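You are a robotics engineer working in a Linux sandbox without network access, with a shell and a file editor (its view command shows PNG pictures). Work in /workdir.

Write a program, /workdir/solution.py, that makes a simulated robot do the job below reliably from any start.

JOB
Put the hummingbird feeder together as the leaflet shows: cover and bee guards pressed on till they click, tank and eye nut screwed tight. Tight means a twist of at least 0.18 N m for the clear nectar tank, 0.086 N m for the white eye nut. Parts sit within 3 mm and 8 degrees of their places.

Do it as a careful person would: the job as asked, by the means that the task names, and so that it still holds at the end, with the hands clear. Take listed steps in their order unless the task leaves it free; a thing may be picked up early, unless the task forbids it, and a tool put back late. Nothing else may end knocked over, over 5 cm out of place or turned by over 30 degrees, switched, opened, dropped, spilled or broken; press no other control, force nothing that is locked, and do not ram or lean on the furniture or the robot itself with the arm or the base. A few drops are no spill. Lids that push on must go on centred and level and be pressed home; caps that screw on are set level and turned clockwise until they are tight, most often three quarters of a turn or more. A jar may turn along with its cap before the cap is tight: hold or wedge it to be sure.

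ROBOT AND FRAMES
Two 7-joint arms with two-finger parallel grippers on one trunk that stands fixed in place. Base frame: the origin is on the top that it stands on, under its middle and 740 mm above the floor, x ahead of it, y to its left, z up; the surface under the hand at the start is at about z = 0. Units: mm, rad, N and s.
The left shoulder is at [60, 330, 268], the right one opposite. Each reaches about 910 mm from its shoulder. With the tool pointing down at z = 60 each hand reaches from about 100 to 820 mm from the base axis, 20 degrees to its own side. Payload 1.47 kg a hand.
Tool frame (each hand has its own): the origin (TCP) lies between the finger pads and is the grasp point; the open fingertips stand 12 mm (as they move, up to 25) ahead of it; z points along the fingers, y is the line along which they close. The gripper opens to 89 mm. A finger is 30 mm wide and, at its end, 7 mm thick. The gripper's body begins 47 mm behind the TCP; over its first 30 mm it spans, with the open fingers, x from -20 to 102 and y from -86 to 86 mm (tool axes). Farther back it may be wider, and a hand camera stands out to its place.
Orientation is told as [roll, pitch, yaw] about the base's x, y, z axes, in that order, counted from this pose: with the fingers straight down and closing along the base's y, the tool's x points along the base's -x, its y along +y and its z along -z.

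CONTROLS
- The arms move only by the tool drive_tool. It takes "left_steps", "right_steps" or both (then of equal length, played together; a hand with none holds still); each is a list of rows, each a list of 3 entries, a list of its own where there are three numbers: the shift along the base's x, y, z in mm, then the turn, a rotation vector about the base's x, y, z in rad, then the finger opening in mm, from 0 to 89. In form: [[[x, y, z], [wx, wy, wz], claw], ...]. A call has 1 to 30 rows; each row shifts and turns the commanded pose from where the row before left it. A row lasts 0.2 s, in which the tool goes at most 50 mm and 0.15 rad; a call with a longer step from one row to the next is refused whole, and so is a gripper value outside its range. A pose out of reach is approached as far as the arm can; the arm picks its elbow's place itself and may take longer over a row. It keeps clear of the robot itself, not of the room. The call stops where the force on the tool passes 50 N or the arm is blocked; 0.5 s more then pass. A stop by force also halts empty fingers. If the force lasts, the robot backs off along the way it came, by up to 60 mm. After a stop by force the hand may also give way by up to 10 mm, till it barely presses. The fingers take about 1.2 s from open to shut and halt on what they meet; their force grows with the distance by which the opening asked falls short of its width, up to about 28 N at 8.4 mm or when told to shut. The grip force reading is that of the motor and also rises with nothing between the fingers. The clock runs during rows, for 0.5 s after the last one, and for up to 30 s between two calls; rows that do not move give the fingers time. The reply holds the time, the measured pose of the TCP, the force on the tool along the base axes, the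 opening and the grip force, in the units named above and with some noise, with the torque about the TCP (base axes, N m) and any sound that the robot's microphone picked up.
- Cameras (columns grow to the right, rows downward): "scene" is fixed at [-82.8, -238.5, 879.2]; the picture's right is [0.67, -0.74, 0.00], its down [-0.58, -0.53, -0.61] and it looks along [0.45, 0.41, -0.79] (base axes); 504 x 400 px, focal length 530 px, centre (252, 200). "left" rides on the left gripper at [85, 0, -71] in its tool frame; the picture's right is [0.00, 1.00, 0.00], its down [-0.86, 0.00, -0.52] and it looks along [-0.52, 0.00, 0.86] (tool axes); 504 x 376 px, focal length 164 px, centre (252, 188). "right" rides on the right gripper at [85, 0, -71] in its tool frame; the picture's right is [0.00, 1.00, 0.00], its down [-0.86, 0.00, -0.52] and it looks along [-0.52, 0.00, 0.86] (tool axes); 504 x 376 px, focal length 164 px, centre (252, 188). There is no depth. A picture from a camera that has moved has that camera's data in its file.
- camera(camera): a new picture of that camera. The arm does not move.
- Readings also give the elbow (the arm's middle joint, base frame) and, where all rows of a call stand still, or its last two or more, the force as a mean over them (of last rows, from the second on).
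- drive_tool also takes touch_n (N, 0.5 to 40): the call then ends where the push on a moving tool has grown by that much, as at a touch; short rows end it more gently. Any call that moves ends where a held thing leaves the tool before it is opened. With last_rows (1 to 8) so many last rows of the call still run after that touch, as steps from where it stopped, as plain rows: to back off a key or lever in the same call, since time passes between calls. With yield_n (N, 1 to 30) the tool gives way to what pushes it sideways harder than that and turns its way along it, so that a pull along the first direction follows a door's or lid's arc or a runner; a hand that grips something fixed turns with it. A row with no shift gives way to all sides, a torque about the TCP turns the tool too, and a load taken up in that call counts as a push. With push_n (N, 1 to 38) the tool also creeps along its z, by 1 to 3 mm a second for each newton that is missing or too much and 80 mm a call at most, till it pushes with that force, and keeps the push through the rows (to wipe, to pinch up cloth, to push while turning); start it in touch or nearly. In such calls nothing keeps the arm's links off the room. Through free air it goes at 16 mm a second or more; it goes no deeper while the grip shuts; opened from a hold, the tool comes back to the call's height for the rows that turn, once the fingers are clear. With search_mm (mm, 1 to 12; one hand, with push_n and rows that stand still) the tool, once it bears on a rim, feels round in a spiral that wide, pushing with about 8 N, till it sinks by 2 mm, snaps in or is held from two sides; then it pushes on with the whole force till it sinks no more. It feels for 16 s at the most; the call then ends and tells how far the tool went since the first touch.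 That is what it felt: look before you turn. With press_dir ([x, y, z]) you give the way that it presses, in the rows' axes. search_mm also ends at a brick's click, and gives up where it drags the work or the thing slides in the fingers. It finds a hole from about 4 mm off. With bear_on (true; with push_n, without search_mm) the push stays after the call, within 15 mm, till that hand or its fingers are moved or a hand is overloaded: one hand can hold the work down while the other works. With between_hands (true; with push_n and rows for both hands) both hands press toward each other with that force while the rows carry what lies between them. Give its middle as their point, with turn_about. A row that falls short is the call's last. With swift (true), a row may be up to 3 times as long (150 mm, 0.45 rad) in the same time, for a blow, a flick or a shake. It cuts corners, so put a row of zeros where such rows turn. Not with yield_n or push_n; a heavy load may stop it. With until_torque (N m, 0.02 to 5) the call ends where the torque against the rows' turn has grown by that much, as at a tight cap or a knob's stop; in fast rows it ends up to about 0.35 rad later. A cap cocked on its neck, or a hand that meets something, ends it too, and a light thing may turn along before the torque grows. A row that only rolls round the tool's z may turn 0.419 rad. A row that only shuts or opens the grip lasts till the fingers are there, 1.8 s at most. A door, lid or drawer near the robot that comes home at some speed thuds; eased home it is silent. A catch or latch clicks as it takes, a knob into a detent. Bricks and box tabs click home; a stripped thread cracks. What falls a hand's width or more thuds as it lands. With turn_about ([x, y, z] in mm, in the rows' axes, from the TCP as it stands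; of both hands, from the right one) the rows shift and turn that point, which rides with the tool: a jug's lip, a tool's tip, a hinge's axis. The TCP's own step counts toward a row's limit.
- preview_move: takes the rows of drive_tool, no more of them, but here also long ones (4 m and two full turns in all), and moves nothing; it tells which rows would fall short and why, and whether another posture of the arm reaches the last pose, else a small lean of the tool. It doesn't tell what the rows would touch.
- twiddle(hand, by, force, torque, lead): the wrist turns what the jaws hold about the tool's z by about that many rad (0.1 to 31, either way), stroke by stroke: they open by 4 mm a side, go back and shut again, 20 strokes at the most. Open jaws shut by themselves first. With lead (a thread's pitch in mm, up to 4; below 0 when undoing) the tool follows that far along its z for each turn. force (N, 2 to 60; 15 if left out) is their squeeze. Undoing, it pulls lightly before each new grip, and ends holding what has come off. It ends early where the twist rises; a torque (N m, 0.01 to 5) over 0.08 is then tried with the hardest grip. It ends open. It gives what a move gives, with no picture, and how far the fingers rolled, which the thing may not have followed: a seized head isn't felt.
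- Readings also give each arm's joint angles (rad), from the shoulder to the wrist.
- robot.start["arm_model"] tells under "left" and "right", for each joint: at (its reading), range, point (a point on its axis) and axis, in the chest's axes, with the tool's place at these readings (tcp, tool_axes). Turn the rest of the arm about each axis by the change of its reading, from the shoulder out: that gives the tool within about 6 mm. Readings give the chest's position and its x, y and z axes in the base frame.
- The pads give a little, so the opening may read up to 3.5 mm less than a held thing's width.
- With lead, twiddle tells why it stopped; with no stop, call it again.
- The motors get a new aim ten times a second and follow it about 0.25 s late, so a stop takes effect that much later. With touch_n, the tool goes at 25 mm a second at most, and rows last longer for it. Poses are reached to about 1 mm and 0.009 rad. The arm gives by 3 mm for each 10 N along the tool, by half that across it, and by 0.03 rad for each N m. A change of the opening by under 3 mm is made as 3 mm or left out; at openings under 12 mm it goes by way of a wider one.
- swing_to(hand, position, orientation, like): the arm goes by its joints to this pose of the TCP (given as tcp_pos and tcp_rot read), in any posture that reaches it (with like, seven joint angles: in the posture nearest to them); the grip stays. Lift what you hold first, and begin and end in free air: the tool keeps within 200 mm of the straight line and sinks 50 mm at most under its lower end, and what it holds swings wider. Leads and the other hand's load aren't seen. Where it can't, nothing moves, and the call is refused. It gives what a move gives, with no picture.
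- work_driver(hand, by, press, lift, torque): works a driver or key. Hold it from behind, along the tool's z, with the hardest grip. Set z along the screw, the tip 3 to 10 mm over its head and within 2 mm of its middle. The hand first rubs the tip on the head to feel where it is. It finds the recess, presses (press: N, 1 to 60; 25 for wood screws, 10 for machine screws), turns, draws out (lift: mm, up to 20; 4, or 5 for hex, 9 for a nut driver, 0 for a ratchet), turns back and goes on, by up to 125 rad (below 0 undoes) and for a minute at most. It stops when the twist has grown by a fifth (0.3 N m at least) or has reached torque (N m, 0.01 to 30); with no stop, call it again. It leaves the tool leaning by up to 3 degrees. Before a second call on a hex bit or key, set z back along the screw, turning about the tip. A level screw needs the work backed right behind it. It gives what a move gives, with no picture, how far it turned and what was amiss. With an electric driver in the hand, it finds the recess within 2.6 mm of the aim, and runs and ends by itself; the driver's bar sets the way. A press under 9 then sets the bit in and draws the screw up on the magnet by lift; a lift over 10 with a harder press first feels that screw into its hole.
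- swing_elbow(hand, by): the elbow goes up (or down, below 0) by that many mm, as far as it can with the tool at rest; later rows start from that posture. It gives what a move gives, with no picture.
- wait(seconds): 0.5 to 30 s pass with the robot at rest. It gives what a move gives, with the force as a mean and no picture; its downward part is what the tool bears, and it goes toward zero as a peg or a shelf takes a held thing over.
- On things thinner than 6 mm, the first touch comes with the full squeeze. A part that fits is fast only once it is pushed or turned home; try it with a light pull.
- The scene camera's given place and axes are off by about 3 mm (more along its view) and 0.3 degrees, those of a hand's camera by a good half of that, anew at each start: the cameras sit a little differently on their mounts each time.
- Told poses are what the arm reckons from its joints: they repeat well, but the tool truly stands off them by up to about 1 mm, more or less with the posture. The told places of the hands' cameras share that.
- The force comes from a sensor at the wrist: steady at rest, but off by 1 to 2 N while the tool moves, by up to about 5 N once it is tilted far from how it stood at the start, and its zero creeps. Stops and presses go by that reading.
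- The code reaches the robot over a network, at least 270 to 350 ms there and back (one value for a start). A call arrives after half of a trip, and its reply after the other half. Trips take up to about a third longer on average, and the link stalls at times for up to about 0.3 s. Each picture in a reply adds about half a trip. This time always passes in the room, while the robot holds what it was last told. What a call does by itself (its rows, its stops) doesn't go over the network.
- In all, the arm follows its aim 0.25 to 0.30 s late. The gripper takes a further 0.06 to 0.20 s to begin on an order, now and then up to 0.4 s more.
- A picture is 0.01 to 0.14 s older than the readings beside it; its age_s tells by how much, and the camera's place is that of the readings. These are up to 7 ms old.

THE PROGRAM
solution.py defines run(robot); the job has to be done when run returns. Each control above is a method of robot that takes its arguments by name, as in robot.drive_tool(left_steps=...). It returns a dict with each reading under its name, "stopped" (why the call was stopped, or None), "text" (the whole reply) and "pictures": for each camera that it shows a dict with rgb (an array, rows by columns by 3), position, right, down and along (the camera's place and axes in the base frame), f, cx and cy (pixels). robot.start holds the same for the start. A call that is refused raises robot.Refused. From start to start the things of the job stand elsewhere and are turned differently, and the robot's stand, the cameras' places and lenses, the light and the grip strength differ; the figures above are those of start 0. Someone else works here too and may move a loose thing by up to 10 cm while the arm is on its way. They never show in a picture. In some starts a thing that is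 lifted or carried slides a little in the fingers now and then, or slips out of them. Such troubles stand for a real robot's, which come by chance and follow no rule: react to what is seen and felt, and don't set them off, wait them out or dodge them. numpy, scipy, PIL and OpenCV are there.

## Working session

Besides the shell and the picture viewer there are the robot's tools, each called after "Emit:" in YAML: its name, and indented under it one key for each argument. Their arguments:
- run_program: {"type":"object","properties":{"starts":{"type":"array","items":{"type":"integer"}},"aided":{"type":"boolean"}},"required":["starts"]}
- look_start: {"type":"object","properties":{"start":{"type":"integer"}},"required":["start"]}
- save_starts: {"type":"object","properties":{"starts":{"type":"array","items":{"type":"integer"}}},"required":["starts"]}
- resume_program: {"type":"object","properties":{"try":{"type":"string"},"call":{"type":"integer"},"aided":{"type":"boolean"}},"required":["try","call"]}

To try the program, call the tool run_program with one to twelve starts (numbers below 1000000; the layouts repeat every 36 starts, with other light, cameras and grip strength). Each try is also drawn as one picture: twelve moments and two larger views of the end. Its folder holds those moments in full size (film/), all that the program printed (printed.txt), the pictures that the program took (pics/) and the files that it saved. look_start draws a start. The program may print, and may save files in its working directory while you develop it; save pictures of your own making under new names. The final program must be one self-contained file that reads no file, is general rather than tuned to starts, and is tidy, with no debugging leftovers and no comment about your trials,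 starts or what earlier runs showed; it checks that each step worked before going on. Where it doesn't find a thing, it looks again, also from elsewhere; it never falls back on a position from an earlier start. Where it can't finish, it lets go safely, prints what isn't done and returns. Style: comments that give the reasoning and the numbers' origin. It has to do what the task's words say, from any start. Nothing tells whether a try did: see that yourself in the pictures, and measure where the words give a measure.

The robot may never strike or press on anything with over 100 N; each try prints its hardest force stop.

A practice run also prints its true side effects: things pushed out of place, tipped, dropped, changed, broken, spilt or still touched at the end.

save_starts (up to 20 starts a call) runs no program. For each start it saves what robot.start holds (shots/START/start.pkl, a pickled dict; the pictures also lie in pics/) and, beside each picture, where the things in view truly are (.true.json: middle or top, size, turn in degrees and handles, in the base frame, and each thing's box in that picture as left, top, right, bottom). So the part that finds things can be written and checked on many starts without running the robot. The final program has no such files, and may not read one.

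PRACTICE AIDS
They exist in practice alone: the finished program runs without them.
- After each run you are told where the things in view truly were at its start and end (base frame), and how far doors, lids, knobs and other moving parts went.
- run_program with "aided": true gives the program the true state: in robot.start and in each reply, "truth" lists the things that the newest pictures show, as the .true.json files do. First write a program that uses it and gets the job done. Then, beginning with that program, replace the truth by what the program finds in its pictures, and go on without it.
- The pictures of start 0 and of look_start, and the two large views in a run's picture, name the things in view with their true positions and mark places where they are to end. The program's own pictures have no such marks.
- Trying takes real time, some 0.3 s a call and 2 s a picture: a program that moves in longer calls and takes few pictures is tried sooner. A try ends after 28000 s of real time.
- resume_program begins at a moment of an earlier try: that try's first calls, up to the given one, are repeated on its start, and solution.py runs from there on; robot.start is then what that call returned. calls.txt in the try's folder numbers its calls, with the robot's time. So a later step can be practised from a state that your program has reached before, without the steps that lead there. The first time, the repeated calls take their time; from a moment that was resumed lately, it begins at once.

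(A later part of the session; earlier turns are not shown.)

```bash
cd /workdir && sed -n 1620,2090p solution.py
```

```text
        for (middle, axis, width, reach, cost), sign, angle in ways:
            y = sign * unit(axis)
            z = rot(y * angle) @ (-EZ if abs(y[2]) < 0.5 else EX)
            R = np.c_[np.cross(y, z), y, z]
            # The pad covers the grip by 4 mm at least; its middle, back from the tip, holds best.
            edge = 11 + reach
            for across, depth in itertools.product((0, -5, 5, -9, 9, -edge, edge),
                                                   (4 - reach, 5, 7, 10, 15)):
                G = pose(np.array(middle) - R @ (across, 0, tip_z(width) - depth), R)
                rows.append((G, width, cost + (across / 12) ** 2 + 0.12 * max(0, 10 - depth)
                             + 0.004 * depth))
        self.G, self.width, self.cost = (np.array(x) for x in zip(*rows))
        self.tips = np.array([tip_z(w) for w in self.width])

    def fits(self, k):
        if k not in self.checked:
            self.checked[k] = clasps(self.kind, self.G[k], self.width[k])
        return self.checked[k]


def clasps(kind, G, width):
    """Whether nothing but the pads' faces touches the part when the hand holds it at G."""
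    gaps = box_distances(hand_boxes(open_for(width), width + 3), apply(inv(G), kind.cloud)).min(1)
    return gaps.min() > 0.6


def lean_of(T):
    """The angle between the fingers and straight down."""
    return np.arccos(np.clip(-T[..., 2, 2], -1, 1))


LIFT = 22.0             # takes the tank out of its block
MAX_LEAN = 58 * DEG     # beyond it the wrist comes down to the table
# The room that a hand needs to stand a lying nut up, in the nut's frame.
BEYOND_EYE = np.array([(-60.0, 60, -250, 250, 40, 210)])


class Seat:
    """A place in the feeder. entry: the height over it at which the part comes free.
    lean: how far the hand may lean there. screwed: the part is turned about the tool's axis."""

    def __init__(self, kind, X, entry, lean=25 * DEG, screwed=False, twins=True):
        self.X, self.entry, self.lean, self.screwed = X, entry, lean, screwed
        self.poses = [X @ S for S in (kind.spins(24) if twins else [np.eye(4)])]

    def bound(self, grasps):
        """For each grasp, the least that it can cost here."""
        lean = lean_of(grasps.G)
        usable = lean < self.lean
        if self.screwed:
            usable = (lean < DEG) & (np.linalg.norm(grasps.G[:, :2, 3], axis=1) < 0.1)
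        return np.where(usable, (lean / (20 * DEG)) ** 2, np.inf)

    def options(self, G, width):
        """(Cost beyond the bound, the part's pose) for a hand that holds the part at G."""
        return [(0.0, X) for X in self.poses]


class Spot:
    """A place on the table, where the part is to lie with direction d pointing down."""

    entry, screwed = 12.0, False

    def __init__(self, kind, d, xy):
        self.kind, self.xy = kind, xy
        self.lie = kind.lie_of(kind.lying(d, 0, xy))[0]
        self.downs = np.array([S[:3, :3] @ d for S in kind.spins(24)])

    def lean(self, G):
        """How far a hand that holds the part at G has to lean for it to lie so."""
        return math.acos(min(1.0, (self.downs @ G[:3, 2]).max()))

    def bound(self, grasps):
        lean = np.arccos(np.clip((grasps.G[:, :3, 2] @ self.downs.T).max(1), -1, 1))
        return (np.minimum(lean, MAX_LEAN) / (50 * DEG)) ** 2 + np.maximum(lean - MAX_LEAN, 0) * 2

    def options(self, G, width):
        """Where the hand can't turn a small part all the way, it lets go where the part will
        topple the rest, and a little over the table if the fingers would reach it first."""
        kind, small = self.kind, self.kind.radius < 35
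        lie = self.downs[(self.downs @ G[:3, 2]).argmax()]
        lean, axis = angle_between(lie, G[:3, 2]), unit(np.cross(lie, G[:3, 2]))
        boxes, least = hand_boxes(open_for(width), width), max(0.0, lean - MAX_LEAN)
        best = (np.inf, None, None)
        for short in np.arange(least, min(lean, 86 * DEG) + 1e-6, 4 * DEG):
            d, beyond = (rot(axis * a) @ lie for a in (short, short + 10 * DEG))
            if short > 0 and not (small and kind.falls_to(beyond) == self.lie):
                break
            drop = max(0.0, 2.0 - lowest(kind.lying(d, 0, self.xy) @ G, boxes))
            cost = 2 * (short - least) + drop * (1.5 if kind is NUT else 0.25)  # a nut is top-heavy
            if drop <= (15 if small else 0) and cost < best[0]:
                best = (cost, d, drop)
        cost, d, drop = best
        return [] if d is None else [(cost, shifted(kind.lying(d, k * PI / 12, self.xy), drop * EZ))
                                     for k in range(24)]


class Plan:
    """The hand and grasp that take a part (tool poses: pick, lifted), and where it is let go."""

    def __init__(self, cost, hand, G, width, poses, rest, goal):
        self.cost, self.hand, self.G, self.width = cost, hand, G, width
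        (self.pick, self.lifted), self.rest, self.goal = poses, rest, goal


class Planner:
    """Searches the grasps of one part with one hand, from the most promising on.
    least: the narrowest gap that the fingers may leave to other things."""

    def __init__(self, room, hand, kind, least=1.0):
        self.room, self.hand, self.kind, self.arm, self.least = room, hand, kind, room.arm, least
        self.reached, self.checks = {}, 0

    def arm_cost(self, poses):
        """The cost of the postures for poses, kept for others within a few mm and degrees."""
        key = np.round(np.array(poses)[:, :3, 1:] * (15, 15, 1 / 25)).astype(int).tobytes()
        if key not in self.reached:
            cost = 0.0
            for T in poses:
                q = self.arm.posture(T)
                if q is None:
                    cost = np.inf
                    break
                # Near a joint's end, stretched, or with a straight wrist, it moves less surely.
                cost = max(cost, 0.1 * (q[6] / 2.9) ** 2 + 0.8 * (q[6] / 2.9) ** 10
                           + 4 * max(0, q[3] - 2.9) + 2 * max(0, 1.1 - q[3])
                           + 2 * abs(q[4]) * max(0, 0.5 - abs(q[5])))
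            self.reached[key] = cost
        return self.reached[key]

    def hand_cost(self, poses, width):
        """The cost of narrow gaps at these poses."""
        self.checks += 1
        cost = 0.0
        for T in poses:
            gap = self.room.hand_gap(T, open_for(width), width)
            arm_gap = self.room.arm_gap(T, open_for(width)) if gap >= self.least else 0
            if arm_gap < 3:
                return np.inf
            cost = max(cost, 0.12 * (4 - gap), 0.07 * (25 - arm_gap))
        return cost

    def pick_cost(self, T, width):
        """The cost of the gaps when a part is taken at T, and the pose to which it is lifted:
        straight up, or back along the fingers where something overhangs them."""
        cost = self.hand_cost([T], width)
        for more, lifted in ((0, shifted(T, LIFT * EZ)),
                             (0.3, backed(T, LIFT / math.cos(lean_of(T))))):
            more += self.hand_cost([lifted], width) if cost < np.inf else np.inf
            if more < np.inf:
                return max(cost, more), lifted
        return np.inf, None

    def pushes(self, X, way):
        """(Cost, tool pose) for the ways to push the part at X that way with the shut fingertips,
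        best first. They stand behind it, 2 mm over the table, so that they will meet its middle."""
        ahead, boxes = unit(way), hand_boxes(0)
        cloud, middle = apply(X, self.kind.cloud), apply(X, self.kind.weight_at)
        left, line = np.cross(EZ, ahead), middle + np.outer(np.arange(-20, 21, 2), ahead)
        stances = itertools.product((0, 0.3, -0.3, 0.6, -0.6, 0.85, -0.85), (0, 0.4, -0.4),
                                    (0, 6, -6, 12, -12), range(4))
        for cost, aside, along, off, k in sorted((a * a + b * b + (c / 15) ** 2, a, b, c, k)
                                                 for a, b, c, k in stances):
            R = rot(aside * ahead) @ rot(along * left) @ down(heading(way) + k * PI / 2)
            T = backed(pose(middle + off * left, R), tip_z(0) - 6)
            T[2, 3] += 2 - lowest(T, boxes)
            if box_distances(boxes, apply(inv(T), line)).min() > 1 or self.arm_cost([T]) > 1:
                continue
            while box_distances(boxes, apply(inv(T), cloud)).min() < 4:
                T = shifted(T, -3 * ahead)
            poses = [shifted(T, way * n / 3) for n in range(4)]
            poses += [backed(T, 30), backed(poses[-1], 30)]
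            if (all(self.room.hand_gap(P, 0) > self.least for P in poses)
                    and all(self.room.arm_gap(P, 0) > 3 for P in poses)):
                yield cost, T

    def best_rest(self, goal, G, width, below=np.inf, like=None):
        """The cheapest pose in which to leave the part at the goal: (cost, pose). It costs a
        little to differ from the pose like."""
        ranked = []
        for k, (cost, X) in enumerate(goal.options(G, width)):
            T = X @ G
            cost += self.arm_cost([T, shifted(T, (goal.entry + 45) * EZ)])
            if like is not None:
                cost += 0.5 * norm(rotvec(inv(like) @ X)) + 0.01 * norm((X - like)[:3, 3])
            if goal.screwed:        # wound up for a long first stroke
                cost += 0.3 * abs(self.arm.polar(T)[3] - 2.2)
            elif isinstance(goal, Spot) and self.kind.fold == 1:
                # Left crosswise, it can be taken again with the hand either way round.
                cost += 0.3 * abs(math.cos(self.arm.polar(T)[3]))
            elif isinstance(goal, Spot) and self.kind is NUT and goal.lie > 0:
                cost += 1.5 * (self.room.gap(X, BEYOND_EYE) < 0)
            ranked.append((cost, k, X))
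        best = (below, None)
        for cost, _, X in sorted(ranked):
            if cost >= best[0]:
                break
            cost += self.hand_cost([X @ G, shifted(X @ G, goal.entry * EZ)], width)
            if cost < best[0]:
                best = (cost, X)
        return best if best[1] is not None else (np.inf, None)

    def plan(self, X, goals, barred=(), sides=24):
        """The cheapest plan from pose X to one of the goals (all of one type), or None.
        barred: tool poses at which the part is not to be taken again.
        sides: from how many sides a round part is tried."""
        grasps, best = Grasps.of(self.kind), None
        picks = np.array([X @ S for S in self.kind.spins(sides)])[:, None] @ grasps.G
        up = picks[..., 2, :]
        tips = (up[..., 3] + up[..., 2] * grasps.tips - 15 * np.abs(up[..., 0])
                - (grasps.width / 2 + 13) * np.abs(up[..., 1]))
        lean = lean_of(picks)
        bounds = np.where((lean < MAX_LEAN) & (tips > 1.4),
                          (lean / (50 * DEG)) ** 2 + 0.15 * np.maximum(0, 2.5 - tips), np.inf)
        fixed = grasps.cost + goals[0].bound(grasps)
        total = fixed + bounds.min(0)
        for k in np.argsort(total):
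            below = np.inf if best is None else best.cost - 0.03
            if total[k] >= below or self.checks > (6000 if best is None else 800):
                break
            if not grasps.fits(k):
                continue
            G, width = grasps.G[k], grasps.width[k]
            ranked = sorted((bounds[v, k] + self.arm_cost([T, backed(T, 70)]), v)
                            for v, T in enumerate(picks[:, k]) if bounds[v, k] < np.inf)
            if fixed[k] + ranked[0][0] >= below:
                continue
            cost, pick = below - fixed[k], None
            for least, v in ranked:
                T = picks[v, k]
                if least < cost and all(norm(rotvec(inv(B) @ T)) > 0.3
                                        or norm((B - T)[:3, 3]) > 20 for B in barred):
                    more, lifted = self.pick_cost(T, width)
                    if least + more < cost:
                        cost, pick = least + more, (T, lifted)
            if pick is None:
                continue
            for goal in goals:
                below = np.inf if best is None else best.cost
                more, rest = self.best_rest(goal, G, width, below - fixed[k] - cost)
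                if rest is not None:
                    best = Plan(fixed[k] + cost + more, self.hand, G, width, pick, rest, goal)
        return best


# ======================================================================================
# Moving about
# ======================================================================================

class Trouble(Exception):
    """A step has not worked. It may be tried again after a new look."""


class Load:
    """A part in a hand. G: the tool's pose in the part's frame. origin: where it lay."""

    def __init__(self, hand, kind, G, width, origin):
        self.hand, self.kind, self.G, self.width, self.origin = hand, kind, G, width, origin
        self.slid = False       # whether it has been seen or felt to move between the pads
        self.astray = False     # whether it has moved so far that its pose is unknown
        self.weight = 0.0       # the upward force read just before it was lowered to its seat


HIGH = 350.0        # a tool at this height clears the leaflet (265 mm) and the finished feeder


class Mover:
    """Takes the hands from place to place, one at a time while the other waits aside."""

    def __init__(self, robot):
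        self.rig, self.scene = Rig(robot), Scene()
        self.load = None            # the Load while a part is held
        self.aside = set()          # the hands that are parked
        self.bumps = 0              # moves that were stopped by a force
        self.lost = None            # a place where things have to be looked at anew

    def room(self, hand, without=None, now=False):
        """The room with the other arm as it stands now, or else as it will stand once parked."""
        rig, idle = self.rig, other(hand)
        q = rig.joints(idle)
        if not now and idle not in self.aside:
            q = next((rig.arms[idle].posture(T) for T in self.parking_places(idle)), q)
        return Room(rig.arms[hand], np.r_[MAST, rig.arms[idle].balls(q)],
                    [t for t in self.scene.things if t is not without], self.scene.leaflet)

    def state(self, hand):
        """The opening that the fingers have or are going to, and the hand's load."""
        load = self.load if self.load is not None and self.load.hand == hand else None
        return max(self.rig.asked[hand], self.rig.opening(hand)), load

    def holds(self):
        """The pads give, so the opening may read 3.5 mm less than the part is wide."""
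        return self.rig.opening(self.load.hand) > max(self.load.width - 5, 1.2)

    def move(self, hand, poses, **options):
        """A drive that has to arrive."""
        stopped = self.rig.drive(hand, poses, **options)
        self.check_arrival(hand, poses[-1], stopped)

    def check_arrival(self, hand, goal, stopped):
        if self.state(hand)[1] is not None and not self.holds():
            raise Trouble(f"the {self.load.kind.name} has slipped out")
        # The arm may still be on its way, or have been sprung by a push when it set out.
        for again in (lambda: self.rig.stand(hand, 3), lambda: self.rig.drive(hand, [goal], mm=4)):
            if not stopped and 3 < norm((goal - self.rig.tool(hand))[:3, 3]) < 20:
                stopped = again()
        off = inv(goal) @ self.rig.tool(hand)
        if "force" in (stopped or ""):
            self.bumps, self.lost = self.bumps + 1, self.rig.tool(hand)[:3, 3]
        if stopped or norm(off[:3, 3]) > 4 or norm(rotvec(off)) > 0.06:
            raise Trouble(f"the {hand} hand did not arrive ({stopped or 'out of reach'})")

    def rise(self, hand, z):
        T = self.rig.tool(hand)
        if T[2, 3] < z - 2:
            self.rig.drive(hand, [shifted(T, (z - T[2, 3]) * EZ)])

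    def elbow_up(self, hand):
        rig = self.rig
        if not rig.arms[hand].is_up(rig.joints(hand), 24 * DEG):
            rig.call("swing_elbow", hand=hand, by=400)

    def right_posture(self, hand):
        """Brings the arm into the postures that the planning counts on, by its joints if need be.
        Such a swing may sink by 50 mm and stray by 200 mm, so it is made high up."""
        rig, arm = self.rig, self.rig.arms[hand]
        self.elbow_up(hand)
        if arm.is_up(rig.joints(hand), 45 * DEG):
            return
        azimuth, radius, _, roll, *_ = arm.polar(rig.tool(hand))
        high_up = arm.pose_at(azimuth, np.clip(radius, 330, 550), HIGH + 90, roll)
        if not self.follow_route(hand, high_up):
            self.rise(hand, HIGH + 90)
        room = self.room(hand, now=True)
        poses = [arm.pose_at(arm.side * a * DEG, 380, HIGH + 90) for a in (0, 30, -30, 60)]
        for T in sorted(poses, key=lambda T: -min(room.behind(T[:3, 3]), 250)):
            angles = Rotation.from_matrix(T[:3, :3] @ DOWN).as_euler("xyz")
            try:
                rig.call("swing_to", hand=hand, position=T[:3, 3].tolist(),
                         orientation=angles.tolist(), like=arm.posture(T).tolist())
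                return
            except rig.robot.Refused:
                continue

    def get_ready(self):
        """Lifts both hands and turns their last joints away from the ends of their range."""
        for hand in HANDS:
            self.rise(hand, HIGH)
            arm = self.rig.arms[hand]
            at = arm.polar(self.rig.tool(hand), self.rig.joints(hand))
            self.rig.drive(hand, [arm.pose_at(*at[:3], np.clip(at[3], -1.8, 1.8))])
            self.right_posture(hand)

    def parking_places(self, hand):
        """High up, and as far from the other arm as the railing allows."""
        arm = self.rig.arms[hand]
        room = Room(arm, MAST, [], self.scene.leaflet)
        for azimuth, radius in itertools.product((60, 85, 110, 135, 35, 15, 0, -15),
                                                 (400, 330, 270)):
            T = arm.pose_at(arm.side * azimuth * DEG, radius, HIGH)
            if room.allows(T, 89.0):
                yield T

    def step_aside(self, hand):
        if hand not in self.aside:
            self.right_posture(hand)
            places = itertools.islice(self.parking_places(hand), 5)
            if any(self.follow_route(hand, T) for T in places):
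                self.aside.add(hand)

    def visit(self, hand, goal, opening=None):
        """Takes a hand to a pose, where empty fingers get that opening; False: there is no way."""
        self.step_aside(other(hand))
        self.aside.discard(hand)
        self.right_posture(hand)
        opening = opening if self.state(hand)[1] is None else None
        if self.follow_route(hand, goal, opening):
            return True
        # A hand that seems to be inside something is so only by a mistake; it feels its way up.
        at = self.rig.tool(hand)
        if at[2, 3] > 200 or self.room(hand, now=True).gaps(at, *self.state(hand))[0] > -5:
            return False
        self.rig.drive(hand, [shifted(at, 150 * EZ)], mm=5, touch_n=4)
        return self.follow_route(hand, goal, opening)

    def can_look_from(self, room, hand, T):
        """Empty fingers are opened wide for a picture."""
        opening, load = self.state(hand)
        return room.allows(T, 89.0 if load is None else opening, load)

    def travel(self, hand, goal):
        if not self.visit(hand, goal):
            raise Trouble(f"there is no free way for the {hand} hand")

    def follow_route(self, hand, goal, opening=None):
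        """Takes the first free way that the robot's own preview passes; False if there is none."""
        rig = self.rig
        router = Router(self.room(hand, now=True), rig.tool(hand), rig.joints(hand), goal,
                        *self.state(hand))
        for legs in router.ways():
            stride = max(2, math.ceil(sum(map(len, legs)) / (ROWS - len(legs))))
            rows = rig.rows(hand, [T for leg in legs for T in leg[::-stride][::-1]], np.inf, np.inf)
            if len(rows) > 1 and not rig.in_reach(hand, rows):
                continue
            rows, at = [], None
            for leg in legs:        # a still row at each corner keeps the arm from cutting it
                rows += rig.still(hand, int(at is not None)) + rig.rows(hand, leg, start=at)
                at = leg[-1]
            if opening not in (None, rig.asked[hand]):
                rig.asked[hand] = opening
                rows += rig.still(hand, 1)
            self.check_arrival(hand, goal, rig.play(hand, rows))
            self.elbow_up(hand)
            return True
        return False


# ======================================================================================
# Looking
# ======================================================================================

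# Azimuth from the shoulder (degrees, toward the arm's own side), radius and outward lean. The
# upright views cover the table up to the arm's foot, the leaning ones all that it can reach.
SURVEY = ((55, 380, 0), (55, 540, 0.5), (5, 540, 0.5), (5, 380, 0), (-45, 380, 0), (-45, 540, 0.5))
LUGS = COVER.fine[np.linalg.norm(COVER.fine[:, :2], axis=1) > 68]


class Watcher(Mover):
    """Takes the hand cameras to where they see what is needed."""

    def __init__(self, robot):
        super().__init__(robot)
        self.feeder = None          # the covered basin, once the cover is on
        self.calibrated = set()
        self.tries = 0              # since the last part was fitted; each looks from another side

    def picture(self, hand):
        picture = self.rig.picture(hand)
        picture.table = self.scene.table
        load = self.state(hand)[1]
        if load is not None:
            picture.own.append((load.kind.mesh, picture.tool @ inv(load.G)))
        return picture

    def follow_load(self, pictures):
        """Sees whether the part has slid or pivoted between the pads, and follows it if so."""
        load, kind = self.load, self.load.kind
        views, X = [p.in_hand() for p in pictures[-2:]], inv(load.G)
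        stays = fit(kind, X, views, (0.3, 0.3, 0.5, 0.01, 0.01, 0.01), (1.5,))[1]
        Y, found = fit(kind, X, views, (2, 0.3, 5, 0.01, 0.15, 0.02), (8, 5, 3, 2, 1.5))
        # Along the line of sight the fit is unsure, so only what moves in the picture counts.
        now, then = (views[0].project(apply(Z, kind.cloud)) for Z in (Y, X))
        moved = np.linalg.norm(now - then, axis=1).mean()
        load.astray = max(stays, found) < 0.3       # a held part shows half its outline or more
        if moved > 3 and found > max(0.5, stays + 0.2):
            load.G, load.slid = inv(Y), True
            for picture in pictures:
                picture.own[1] = (kind.mesh, picture.tool @ Y)

    def find_leaflet(self):
        rig, shots = self.rig, self.rig.robot.start["pictures"]
        pictures = [rig.picture(hand, shots[hand]) for hand in HANDS]
        self.scene.leaflet = find_leaflet(pictures + [Picture(shots["scene"], rig.shapes())])

    def survey(self, turn=0.0):
        """Looks the whole table over with both hands, then closer wherever a patch is in doubt."""
        scene, pictures = self.scene, []
        for hand in HANDS:
            arm = self.rig.arms[hand]
            for azimuth, radius, lean in SURVEY:
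                for z, less in itertools.product((300, HIGH), (0, 70, 140)):
```

```bash
cd /workdir && sed -n 2090,2550p solution.py
```

```text
                for z, less in itertools.product((300, HIGH), (0, 70, 140)):
                    T = arm.pose_at(arm.side * azimuth * DEG + turn, radius - less, z, 0, 0, -lean)
                    if self.can_look_from(self.room(hand), hand, T):
                        if self.visit(hand, T, 89.0):
                            pictures.append(self.picture(hand))
                        break
        if scene.leaflet is None:
            scene.leaflet = find_leaflet(pictures)
        scene.chart_table(pictures)
        scene.update(pictures, TABLE_MIDDLE, 900)
        for colour, near in list(scene.hints):
            if any(kind.colour == colour for kind in scene.missing()):
                self.look_round(near)

    def viewpoints(self, hand, near, clear, like, others):
        """Pairs of tool poses from which the camera sees a place from two sides, the TCP at least
        `clear` away from it. The first is nearly over it. The second has it between the fingers,
        if possible with the tool turned like the pose given."""
        room, arm, load = self.room(hand), self.rig.arms[hand], self.state(hand)[1]
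        clouds = [apply(t.X, t.kind.cloud) for t in others if t.middle[2] > near[2] + 15]

        def serves(T):
            eye = apply(T, CAMERA)
            if not (all(segment_distances(eye, near, cloud).min() > 3 for cloud in clouds)
                    and self.can_look_from(room, hand, T)):
                return False
            balls = np.r_[room.fixed, with_cables(arm.balls(arm.posture(T)))[LINK_OF < 4]]
            return (segment_distances(eye, near, balls[:, :3]) > balls[:, 3] + 5).all()

        leans = [(0, 0)] + [size * level(a * PI / 4)[1::-1] for size in (-0.4, -0.8)
                            for a in (0, 4, 1, -1, 2, -2, 3, -3)]
        turns = [arm.pose_at(heading(near - arm.shoulder), 0, 0, roll, *lean)[:3, :3]
                 for lean in leans for roll in np.roll((0, 1.5, -1.5, 2.6, -2.6), 1 - self.tries)]
        ways = [] if like is None else [(more, like[:3, :3]) for more in (0, 25, 60)]
        for more, R in ways + list(itertools.product((0, 60, 130, 230), turns)):
            T = backed(pose(near, R), clear + more)
            flat = rot(align(R[:, 2], -EZ)) @ R
            offsets = [(-85, 0), (-60, 60), (-60, -60), (0, 75), (0, -75)]
            if load is not None and load.kind.radius > 35:     # a wide load hides what is under it
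                T, offsets = shifted(T, flat @ (-95, 0, 0)), [(0, 70), (0, -70)]
            if serves(T):
                beside = (shifted(T, flat @ (x, y, 0)) for x, y in offsets)
                yield from itertools.islice(((U, T) for U in beside if serves(U)), 1)

    def look(self, hand, near, size, clear, like=None, past=()):
        """Two or more close pictures of a place of that size; past: things that may hide it."""
        pictures, others = [], [t for t in self.scene.things if t not in past]
        for pair in itertools.islice(self.viewpoints(hand, near, clear, like, others), 6):
            pictures += [self.picture(hand) for T in pair if self.visit(hand, T, 89.0)]
            if len(self.scene.views(near + 0.5 * size * PROBES, pictures, others)) > 1:
                if self.state(hand)[1] is not None:
                    self.follow_load(pictures)
                return pictures
        raise Trouble(f"the {hand} hand can't get a view")

    def look_round(self, near):
        """Brings what is known round a place up to date, with whichever hand gets there."""
        clear = 240 if TANK in self.scene.missing() else 130      # it may stand there, 175 mm tall
        near = near * (1, 1, 0) + 10 * EZ
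        past = [t for t in self.scene.things if norm((t.middle - near)[:2]) < t.kind.radius + 15]
        for hand in sorted(HANDS, key=lambda h: abs(norm(near - self.rig.arms[h].shoulder) - 520)):
            try:
                self.scene.update(self.look(hand, near, 20, clear, past=past), near, 220)
                return
            except Trouble:
                continue

    def inspect(self, hand, thing, like=None):
        """Measures a loose thing from close by; forgets it if it is no longer there."""
        top = apply(thing.X, thing.kind.hull)[:, 2].max()
        clear = max(top - thing.middle[2] + 55, 1.3 * thing.kind.radius)
        pictures = self.look(hand, thing.middle, thing.kind.radius, clear, like, [thing])
        self.scene.update(pictures, thing.middle, 180, thing)

    def calibrate(self, hand, thing):
        """A camera sits up to 3 mm off its told place. That error turns with the hand while the
        basin stays, so pictures from all round it tell the two apart."""
        arm, pictures = self.rig.arms[hand], []
        near = thing.middle
        top = max(apply(t.X, t.kind.hull)[:, 2].max() for t in self.feeder_parts() + [thing])
        for roll, back in ((-2.4, 0), (-1.2, 75), (0, 0), (1.2, 75), (2.4, 0)):
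            R = arm.pose_at(heading(near - arm.shoulder), 0, 0, roll)[:3, :3]
            for z in top + np.array([80, 130, 200]):
                T = pose((near[0], near[1], z), R) @ pose((-back, 0, 0))
                if self.room(hand).allows(T, 89):
                    if self.visit(hand, T, 89.0):
                        pictures.append(self.picture(hand))
                    break
        others = [t for t in self.scene.things if t is not thing]
        mount, X = self.rig.mounts[hand], upright(thing.X, COVER_SEAT * (thing.kind is BOWL))
        for reaches in ((8, 6, 4), (3, 2, 1.5)):
            X, found = fit(thing.kind, X, pictures, (5, 5, 0.3, 0.002, 0.002, 0.1),
                           reaches, None, others, mount)
        if len(pictures) < 3 or found < 0.6:
            mount[:] = 0
            raise Trouble(f"the {hand} camera could not be calibrated")
        self.calibrated.add(hand)

    def feeder_parts(self):
        return [t for t in self.scene.things if t.seat is not None or t is self.feeder]

    def set_feeder(self, X):
        self.feeder.X = X
        for thing in self.scene.things:
            if thing.seat is not None:
                thing.X = X @ thing.seat

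    def landmark(self):
        """The part by which the feeder is found: the cover, till the hat hides it."""
        return next((t for t in self.feeder_parts() if t.kind is HAT), self.feeder)

    def turn_of_feeder(self, X, pictures, loose):
        """The turn from pose X at which its lugs, perches and flowers lie best on their colours.
        Its edges show no more than about 3 degrees of turn."""
        angles = np.arange(-45, 45) * DEG
        marks = [(COVER, LUGS)] + [(t.kind, apply(t.seat, t.kind.fine))
                                   for t in self.feeder_parts() if t.kind in (PERCH, FLOWER)]
        scores = -0.1 * np.abs(angles)       # where nothing shows, it hasn't turned
        for kind, points in marks:
            places = apply(X, points @ about_z(-angles))
            for picture, usable in self.scene.masks(kind, places[45].mean(0), pictures, loose):
                colour = picture.share(kind.colour) * usable
                scores += sample(colour, picture.project(places)).mean(1)
        return angles[scores.argmax()]

    def fit_feeder(self, X, pictures):
        """Fits the cover's pose, beginning at X. Gives the share of outline found, and the pose."""
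        parts, mark = self.feeder_parts(), self.landmark()
        loose = [t for t in self.scene.things if t not in parts]

        def fitted(X):
            if mark is self.feeder:
                seated = [Thing(t.kind, X @ t.seat) for t in parts if t is not mark]
                Y, found = fit(BOWL, X, pictures, (4, 4, 1, 0.003, 0.003, 0.1),
                               others=loose + seated)
                return found, upright(Y, COVER_SEAT)
            # What matters under the hat is the stem, which the hat's hub is round.
            Y, found = fit(HAT, X @ mark.seat, pictures, (4, 4, 2, 0.03, 0.03, 0.001), others=loose)
            return found, shifted(X, apply(Y - X @ mark.seat, (0, 0, 30)) * (1, 1, 0))

        found, X = fitted(X)
        turn = self.turn_of_feeder(X, pictures, loose)
        again = fitted(X @ spin(EZ, turn)) if abs(turn) > 1.5 * DEG else (found, X)
        return again if again[0] > found - 0.02 else (found, X)

    def measure_feeder(self, pictures):
        """Finds the feeder again, since pushing drags and turns it. Gives whether it was found."""
        scene, mark = self.scene, self.landmark()
        found, X = self.fit_feeder(self.feeder.X, pictures)
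        if found < 0.8:
            loose = [t for t in scene.things if t not in self.feeder_parts()]
            masks = scene.masks(mark.kind, mark.middle, pictures, loose)
            Y = match(mark.kind, [mark.X], mark.middle, 120, masks)[0][1]
            afar = self.fit_feeder(Y @ inv(mark.X) @ self.feeder.X, pictures)
            found, X = max((found, X), afar, key=lambda pair: pair[0])
        if found > 0.5:
            self.set_feeder(X)
        return found > 0.5

    def is_displaced(self, perch, pictures):
        """A seated perch shows over 0.8 of its outline where it belongs, another under 0.4."""
        others = [t for t in self.scene.things if t is not perch]
        views = self.scene.views(apply(perch.X, PERCH.hull), pictures, others)
        spread = (2, 2, 0.5, 0.02, 0.02, 0.05)
        return (bool(views)
                and fit(PERCH, perch.X, views, spread, (3, 2, 1.5), others=others)[1] < 0.55)

    def check_perches(self, hand, pictures):
        """A perch only stands in its socket. One that a closer look, too, shows to have been
        knocked out is to be fitted again."""
        for perch in [t for t in self.feeder_parts() if t.kind is PERCH]:
            if self.is_displaced(perch, pictures):
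                closer = self.look(hand, perch.middle, PERCH.radius, 90, past=[perch])
                self.measure_feeder(closer)
                if self.is_displaced(perch, closer):
                    self.scene.things.remove(perch)
                    self.lost = perch.middle


# ======================================================================================
# The job
# ======================================================================================

class Step:
    """One picture of the leaflet. seats: the part's poses on the cover. entry, lean: see Seat.
    proud: a part that first bears higher than this over its seat has missed the hole.
    press: the most (N) that it is pressed with in the grip to make it click.
    torque (N m), pitch: how tight it has to be screwed, and on what thread."""

    def __init__(self, kind, seats, entry, proud=3.5, lean=25 * DEG,
                 press=0, torque=0.0, pitch=0.0):
        self.kind, self.seats, self.entry, self.proud, self.lean = kind, seats, entry, proud, lean
        self.press, self.torque, self.pitch = press, torque, pitch


def four_seats(radius, z):
    return [spin(EZ, k * PI / 2) @ pose((radius, 0, z)) for k in range(4)]


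# Heights are those at which the parts come to rest. Both threads are 9 mm long.
STEPS = [Step(COVER, [np.eye(4)], 10, 6, lean=40 * DEG, press=48),
         Step(PERCH, four_seats(SOCKET_AT, DECK), 13, lean=32 * DEG),
         Step(FLOWER, four_seats(TUBE_AT, DECK), 20),
         Step(GUARD, four_seats(TUBE_AT, DECK + 11.2), 9, press=22),
         Step(TANK, [pose(DECK * EZ)], 20, 12.5, torque=0.18, pitch=4.0),
         Step(HAT, [pose((DECK + TANK_TOP - 14) * EZ)], 61),
         Step(MOAT, [pose((DECK + TANK_TOP + 16) * EZ)], 33),
         Step(NUT, [pose((DECK + TANK_TOP + 38) * EZ)], 12, 12.5, torque=0.086, pitch=1.5)]
THREAD = 9.0

# The finished feeder's outline from above, perches included.
FOOTPRINT = np.concatenate([COVER.cloud] + [apply(S, PERCH.cloud) for S in STEPS[1].seats])[:, :2]
FOOTPRINT = FOOTPRINT[np.linalg.norm(FOOTPRINT, axis=1) > 64]
FOOTPRINT = FOOTPRINT[np.unique(np.round(FOOTPRINT / 3), axis=0, return_index=True)[1]]


def beside_feeder(thing, X):
    """How far, seen from above, a thing lies from the finished feeder with its cover at X."""
    cloud = apply(inv(X) @ thing.X, thing.kind.cloud)[:, :2]
    return float(cKDTree(FOOTPRINT).query(cloud)[0].min())


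def attempt(work, *arguments):
    """Whatever goes wrong in a piece of work, be it a refused call, leaves room for a new try."""
    try:
        work(*arguments)
    except Exception as trouble:
        print(f"Trouble: {trouble}.")


class Builder(Watcher):
    """Puts the feeder together."""

    def __init__(self, robot):
        super().__init__(robot)
        self.barred = []        # tool poses at which a grip has failed
        self.detours = 0        # how often the next part has been set down on its way
        self.yaw = 0.0          # that the cover is to get
        self.doubts = []        # what is fitted but not as it should be
        self.held_back = np.zeros(3)        # the sum of the shifts made under the present push

    # ---- What to do next -------------------------------------------------------------

    def base(self):
        """The basin, with or without its cover."""
        return self.feeder or self.find(BASIN)[0]

    def cover_pose(self):
        if self.feeder is not None:
            return self.feeder.X
        return pose(self.base().X[:3, 3] + COVER_SEAT * EZ, rot(EZ * self.yaw))

    def find(self, kind):
        """The loose parts of a kind, the best seen first; looks the table over if none is known."""
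        for turn in (0.0, 0.35, -0.35):
            if self.scene.loose(kind):
                break
            self.survey(turn)
        if not self.scene.loose(kind):
            raise Trouble(f"no {kind.name} is to be found")
        return sorted(self.scene.loose(kind), key=lambda t: -t.rating)

    def free_seats(self, step):
        if step.kind is COVER:
            return [] if self.feeder else step.seats
        taken = [t.seat for t in self.feeder_parts() if t.kind is step.kind]
        return [S for S in step.seats if all(norm((S - T)[:3, 3]) > 10 for T in taken)]

    def seats(self, step):
        X = self.cover_pose()
        return [Seat(step.kind, X @ S, step.entry, step.lean, step.torque > 0)
                for S in self.free_seats(step)]

    def strain(self, hand, points):
        """By how much places lie outside the ring in which an arm works most freely."""
        radius = np.linalg.norm((points - self.rig.arms[hand].shoulder)[..., :2], axis=-1)
        return np.maximum(np.abs(radius - 450) - 100, 0)

    def fitters(self):
        """The hand that reaches the feeder best, and the other if it does nearly as well."""
        strains = {hand: self.strain(hand, self.base().middle) for hand in HANDS}
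        hands = sorted(HANDS, key=strains.get)
        return hands[:1 + int(strains[hands[1]] < strains[hands[0]] + 50)]

    def clearance(self, places, without):
        """How far places lie from the things and from the room kept round feeder and feet."""
        free = np.linalg.norm((places - self.base().middle)[:, :2], axis=1) - 130
        for thing in self.scene.things:
            if thing is not without:
                local = apply(inv(thing.X), places)
                free = np.minimum(free, box_distances(thing.kind.box, local)[0])
        for foot in [arm.shoulder for arm in self.rig.arms.values()] + [np.zeros(3)]:
            free = np.minimum(free, np.linalg.norm((places - foot)[:, :2], axis=1) - 200)
        return free

    def spots(self, kind, hand, count, without=None):
        """Free places on the table that both this hand and the feeder's nearer hand reach."""
        scene, feeder = self.scene, self.base().middle
        x, y = np.meshgrid(np.arange(100, 800, 20.0), np.arange(-800, 800, 20.0))
        places = np.c_[x.ravel(), y.ravel(), np.zeros(x.size)]
        size = kind.radius if kind is not TANK else 30
        free = self.clearance(places, without)
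        strain = self.strain(hand, places) + self.strain(self.fitters()[0], places)
        cost = (np.maximum(size + 90 - free, 0) + 0.5 * strain
                + 0.05 * np.linalg.norm(places - feeder, axis=1))
        out = []
        for margin, k in itertools.product((70, 25), np.argsort(cost)):     # from the table's edge
            if len(out) == count:
                break
            if (free[k] > size + 12 and scene.on_table(places[k], size + margin)
                    and all(norm(places[k] - p) > 70 for p in out)):
                out.append(places[k])
        return out

    def plan(self, thing, goals_for, hands=HANDS, sides=24):
        """The cheapest plan of either hand; goals_for(hand) gives the goals."""
        best = None
        for hand in hands:
            goals = goals_for(hand)
            planner = Planner(self.room(hand, thing), hand, thing.kind)
            plan = goals and planner.plan(thing.X, goals, self.barred, sides)
            if plan:
                plan.cost += 0.2 * (hand in self.aside) + 0.3 * (hand not in self.calibrated)
                best = plan if best is None or plan.cost < best.cost else best
        return best

    def plan_aside(self, thing, hands=HANDS):
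        """A plan to a free place, lying as it is best fitted from, or else a step toward that."""
        kind, best = thing.kind, None
        now = kind.lie_of(thing.X)[0]
        lies = sorted(range(len(kind.lies)),
                      key=lambda k: (k > 0, k == now, -kind.lies[k] @ kind.lies[0]))
        for count, sides in ((3, 24), (10, 96)):        # in a tight corner a few degrees matter
            for k in lies:
                def goals_for(hand):
                    return [Spot(kind, kind.lies[k], xy)
                            for xy in self.spots(kind, hand, count, thing)]

                plan = self.plan(thing, goals_for, hands, sides)
                if plan:
                    # Taking it once more will cost about 3.5. A mere change of place is no use
                    # twice in a row.
                    plan.cost += (k > 0) * (3.5 + (k == now) * (20 if self.detours % 2 else 6))
                    best = plan if best is None or plan.cost < best.cost else best
                if best and best.cost < 6:
                    return best
            if best:
                break
        return best

    def plan_for(self, thing, step, hands=HANDS):
        """Straight to a seat, unless that is awkward and setting the part down first is not."""
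        direct = None
        if step:        # where setting it down hasn't brought it to a fitter, either hand will do
            for some in [self.fitters(), HANDS][:1 + thing.moved]:
                some = [hand for hand in some if hand in hands]
                direct = direct or self.plan(thing, lambda _: self.seats(step), some)
        if direct and direct.cost < 3 + self.tries:
            return direct
        aside = self.plan_aside(thing, hands)
        return aside if not direct or (aside and aside.cost + 1 < direct.cost) else direct

    # ---- Taking and letting go -------------------------------------------------------

    def fetch(self, kind, step, only=None):
        """Takes a part of that kind, for the step's seats if it can be, else for a free place.
        Gives the plan; None if the only part that was wanted has gone."""
        thing, looked = only, {}
        for _ in range(8):
            if thing in self.scene.things and (thing is only or thing in looked):
                things = [thing]
            elif only is not None:
                return None
            else:       # those nearest to the feeder would be in the way later
                things = self.find(kind)[:kind.count]
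                things.sort(key=lambda t: norm(t.middle - self.base().middle))
            # The hand that has just looked at it has the first say.
            plans = ((t, (looked.get(t) in HANDS and self.plan_for(t, step, [looked[t]]))
                      or self.plan_for(t, step)) for t in things)
            thing, plan = next(((t, p) for t, p in plans if p), (things[0], None))
            if plan is None:
                if looked.get(thing) == "afresh":
                    return self.fetch_neighbour(thing, step)
                # Its pose may be mistaken, and the grips that failed may have done so for that.
                looked[thing], thing.range, self.barred = "afresh", np.inf, []
                self.look_round(thing.middle)
            elif isinstance(plan.goal, Seat) and plan.hand not in self.calibrated:
                self.calibrate(plan.hand, self.base())
            elif looked.get(thing) == plan.hand:
                self.take(thing, plan)
                return plan
            else:
                before = thing.middle
                self.inspect(plan.hand, thing, plan.pick)
                looked[thing] = plan.hand if norm(thing.middle - before) < 25 else None
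        raise Trouble(f"the {kind.name} could not be taken")

    def fetch_neighbour(self, thing, step):
        """Where the hand can't get at a part, it clears away the nearest other one."""
        def distance(t):
            return box_distances(t.kind.box, apply(inv(t.X), thing.middle[None]))[0, 0]

        near = [t for kind in PARTS[1:] for t in self.scene.loose(kind)
                if t is not thing and distance(t) < 130]
        near.sort(key=distance)
        neighbour = step and next((t for t in near if self.plan_aside(t)), None)
        return self.fetch(neighbour.kind, None, neighbour) if neighbour else self.push_out(thing)

    def pushes(self, thing):
        """The ways to push a part toward open table, best first: hand, tool pose, shift."""
        planners = [Planner(self.room(hand, thing), hand, thing.kind) for hand in HANDS]
        room, ways = planners[0].room, np.array([level(k * PI / 12) for k in range(24)])
        least = min(room.gap(thing.X, thing.kind.box), 3) - 1
        ways = ways[np.argsort(-self.clearance(thing.middle + 70 * ways, thing))]
        for way in [*(70 * ways), *(25 * ways)]:
            path = (shifted(thing.X, way * k / 5) for k in range(1, 6))
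            if (self.scene.on_table(thing.middle + way, thing.kind.radius + 15)
                    and all(room.gap(X, thing.kind.box) > least for X in path)):
                found = [(cost, p.hand, T) for p in planners
                         for cost, T in itertools.islice(p.pushes(thing.X, way), 2)]
                for _, hand, T in sorted(found, key=lambda push: push[0])[:2]:
                    yield hand, T, way

    def push_out(self, thing):
        """Where no grip reaches a part, the shut fingers slide it out to where one does."""
        rig = self.rig
        for hand, T, way in itertools.islice(self.pushes(thing), 8):
            rig.fingers(hand, 0)
            if (self.visit(hand, backed(T, 30))
                    and rig.in_reach(hand, rig.rows(hand, [T, shifted(T, way)]))):
                rig.settle_at(hand, backed(T, 30))
                if not rig.drive(hand, [T], mm=4, touch_n=4):
                    rig.drive(hand, [shifted(T, way)], mm=4, touch_n=5)
                    rig.play(hand, rig.slide(hand, -5 * unit(way), 1))
                rig.drive(hand, [backed(rig.tool(hand), 30)], mm=10)
                thing.range = np.inf
                return self.look_round(thing.middle + 0.7 * way)
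        raise Trouble(f"there is no way to take the {thing.kind.name}")

    def stand_off(self, kind, G, width):
        """How far back along its fingers the hand is free of a part that it holds at G."""
        nearest = apply(inv(G), kind.hull)[:, 2].min()
        return float(np.clip(tip_z(open_for(width)) - nearest + 6, 12, 45))

    def take(self, thing, plan):
        rig, hand, kind = self.rig, plan.hand, thing.kind
        rig.fingers(hand, open_for(plan.width))
        before = backed(plan.pick, self.stand_off(kind, plan.G, plan.width))
        if not (self.visit(hand, before)
                and rig.in_reach(hand, rig.rows(hand, [plan.pick, plan.lifted]))):
            self.barred.append(plan.pick)
            raise Trouble(f"the {hand} hand can't get at the {kind.name}")
        rig.settle_at(hand, before)
        thing.range = np.inf        # from here on it may have been disturbed
        stopped = rig.drive(hand, [plan.pick], mm=4, touch_n=5)
        if not stopped:
            rig.settle_at(hand, plan.pick, 0.6)
            rig.fingers(hand, 0)
        if stopped or not -4 < rig.opening(hand) - plan.width < 2:
            self.barred.append(plan.pick)
            rig.fingers(hand, open_for(plan.width))
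```

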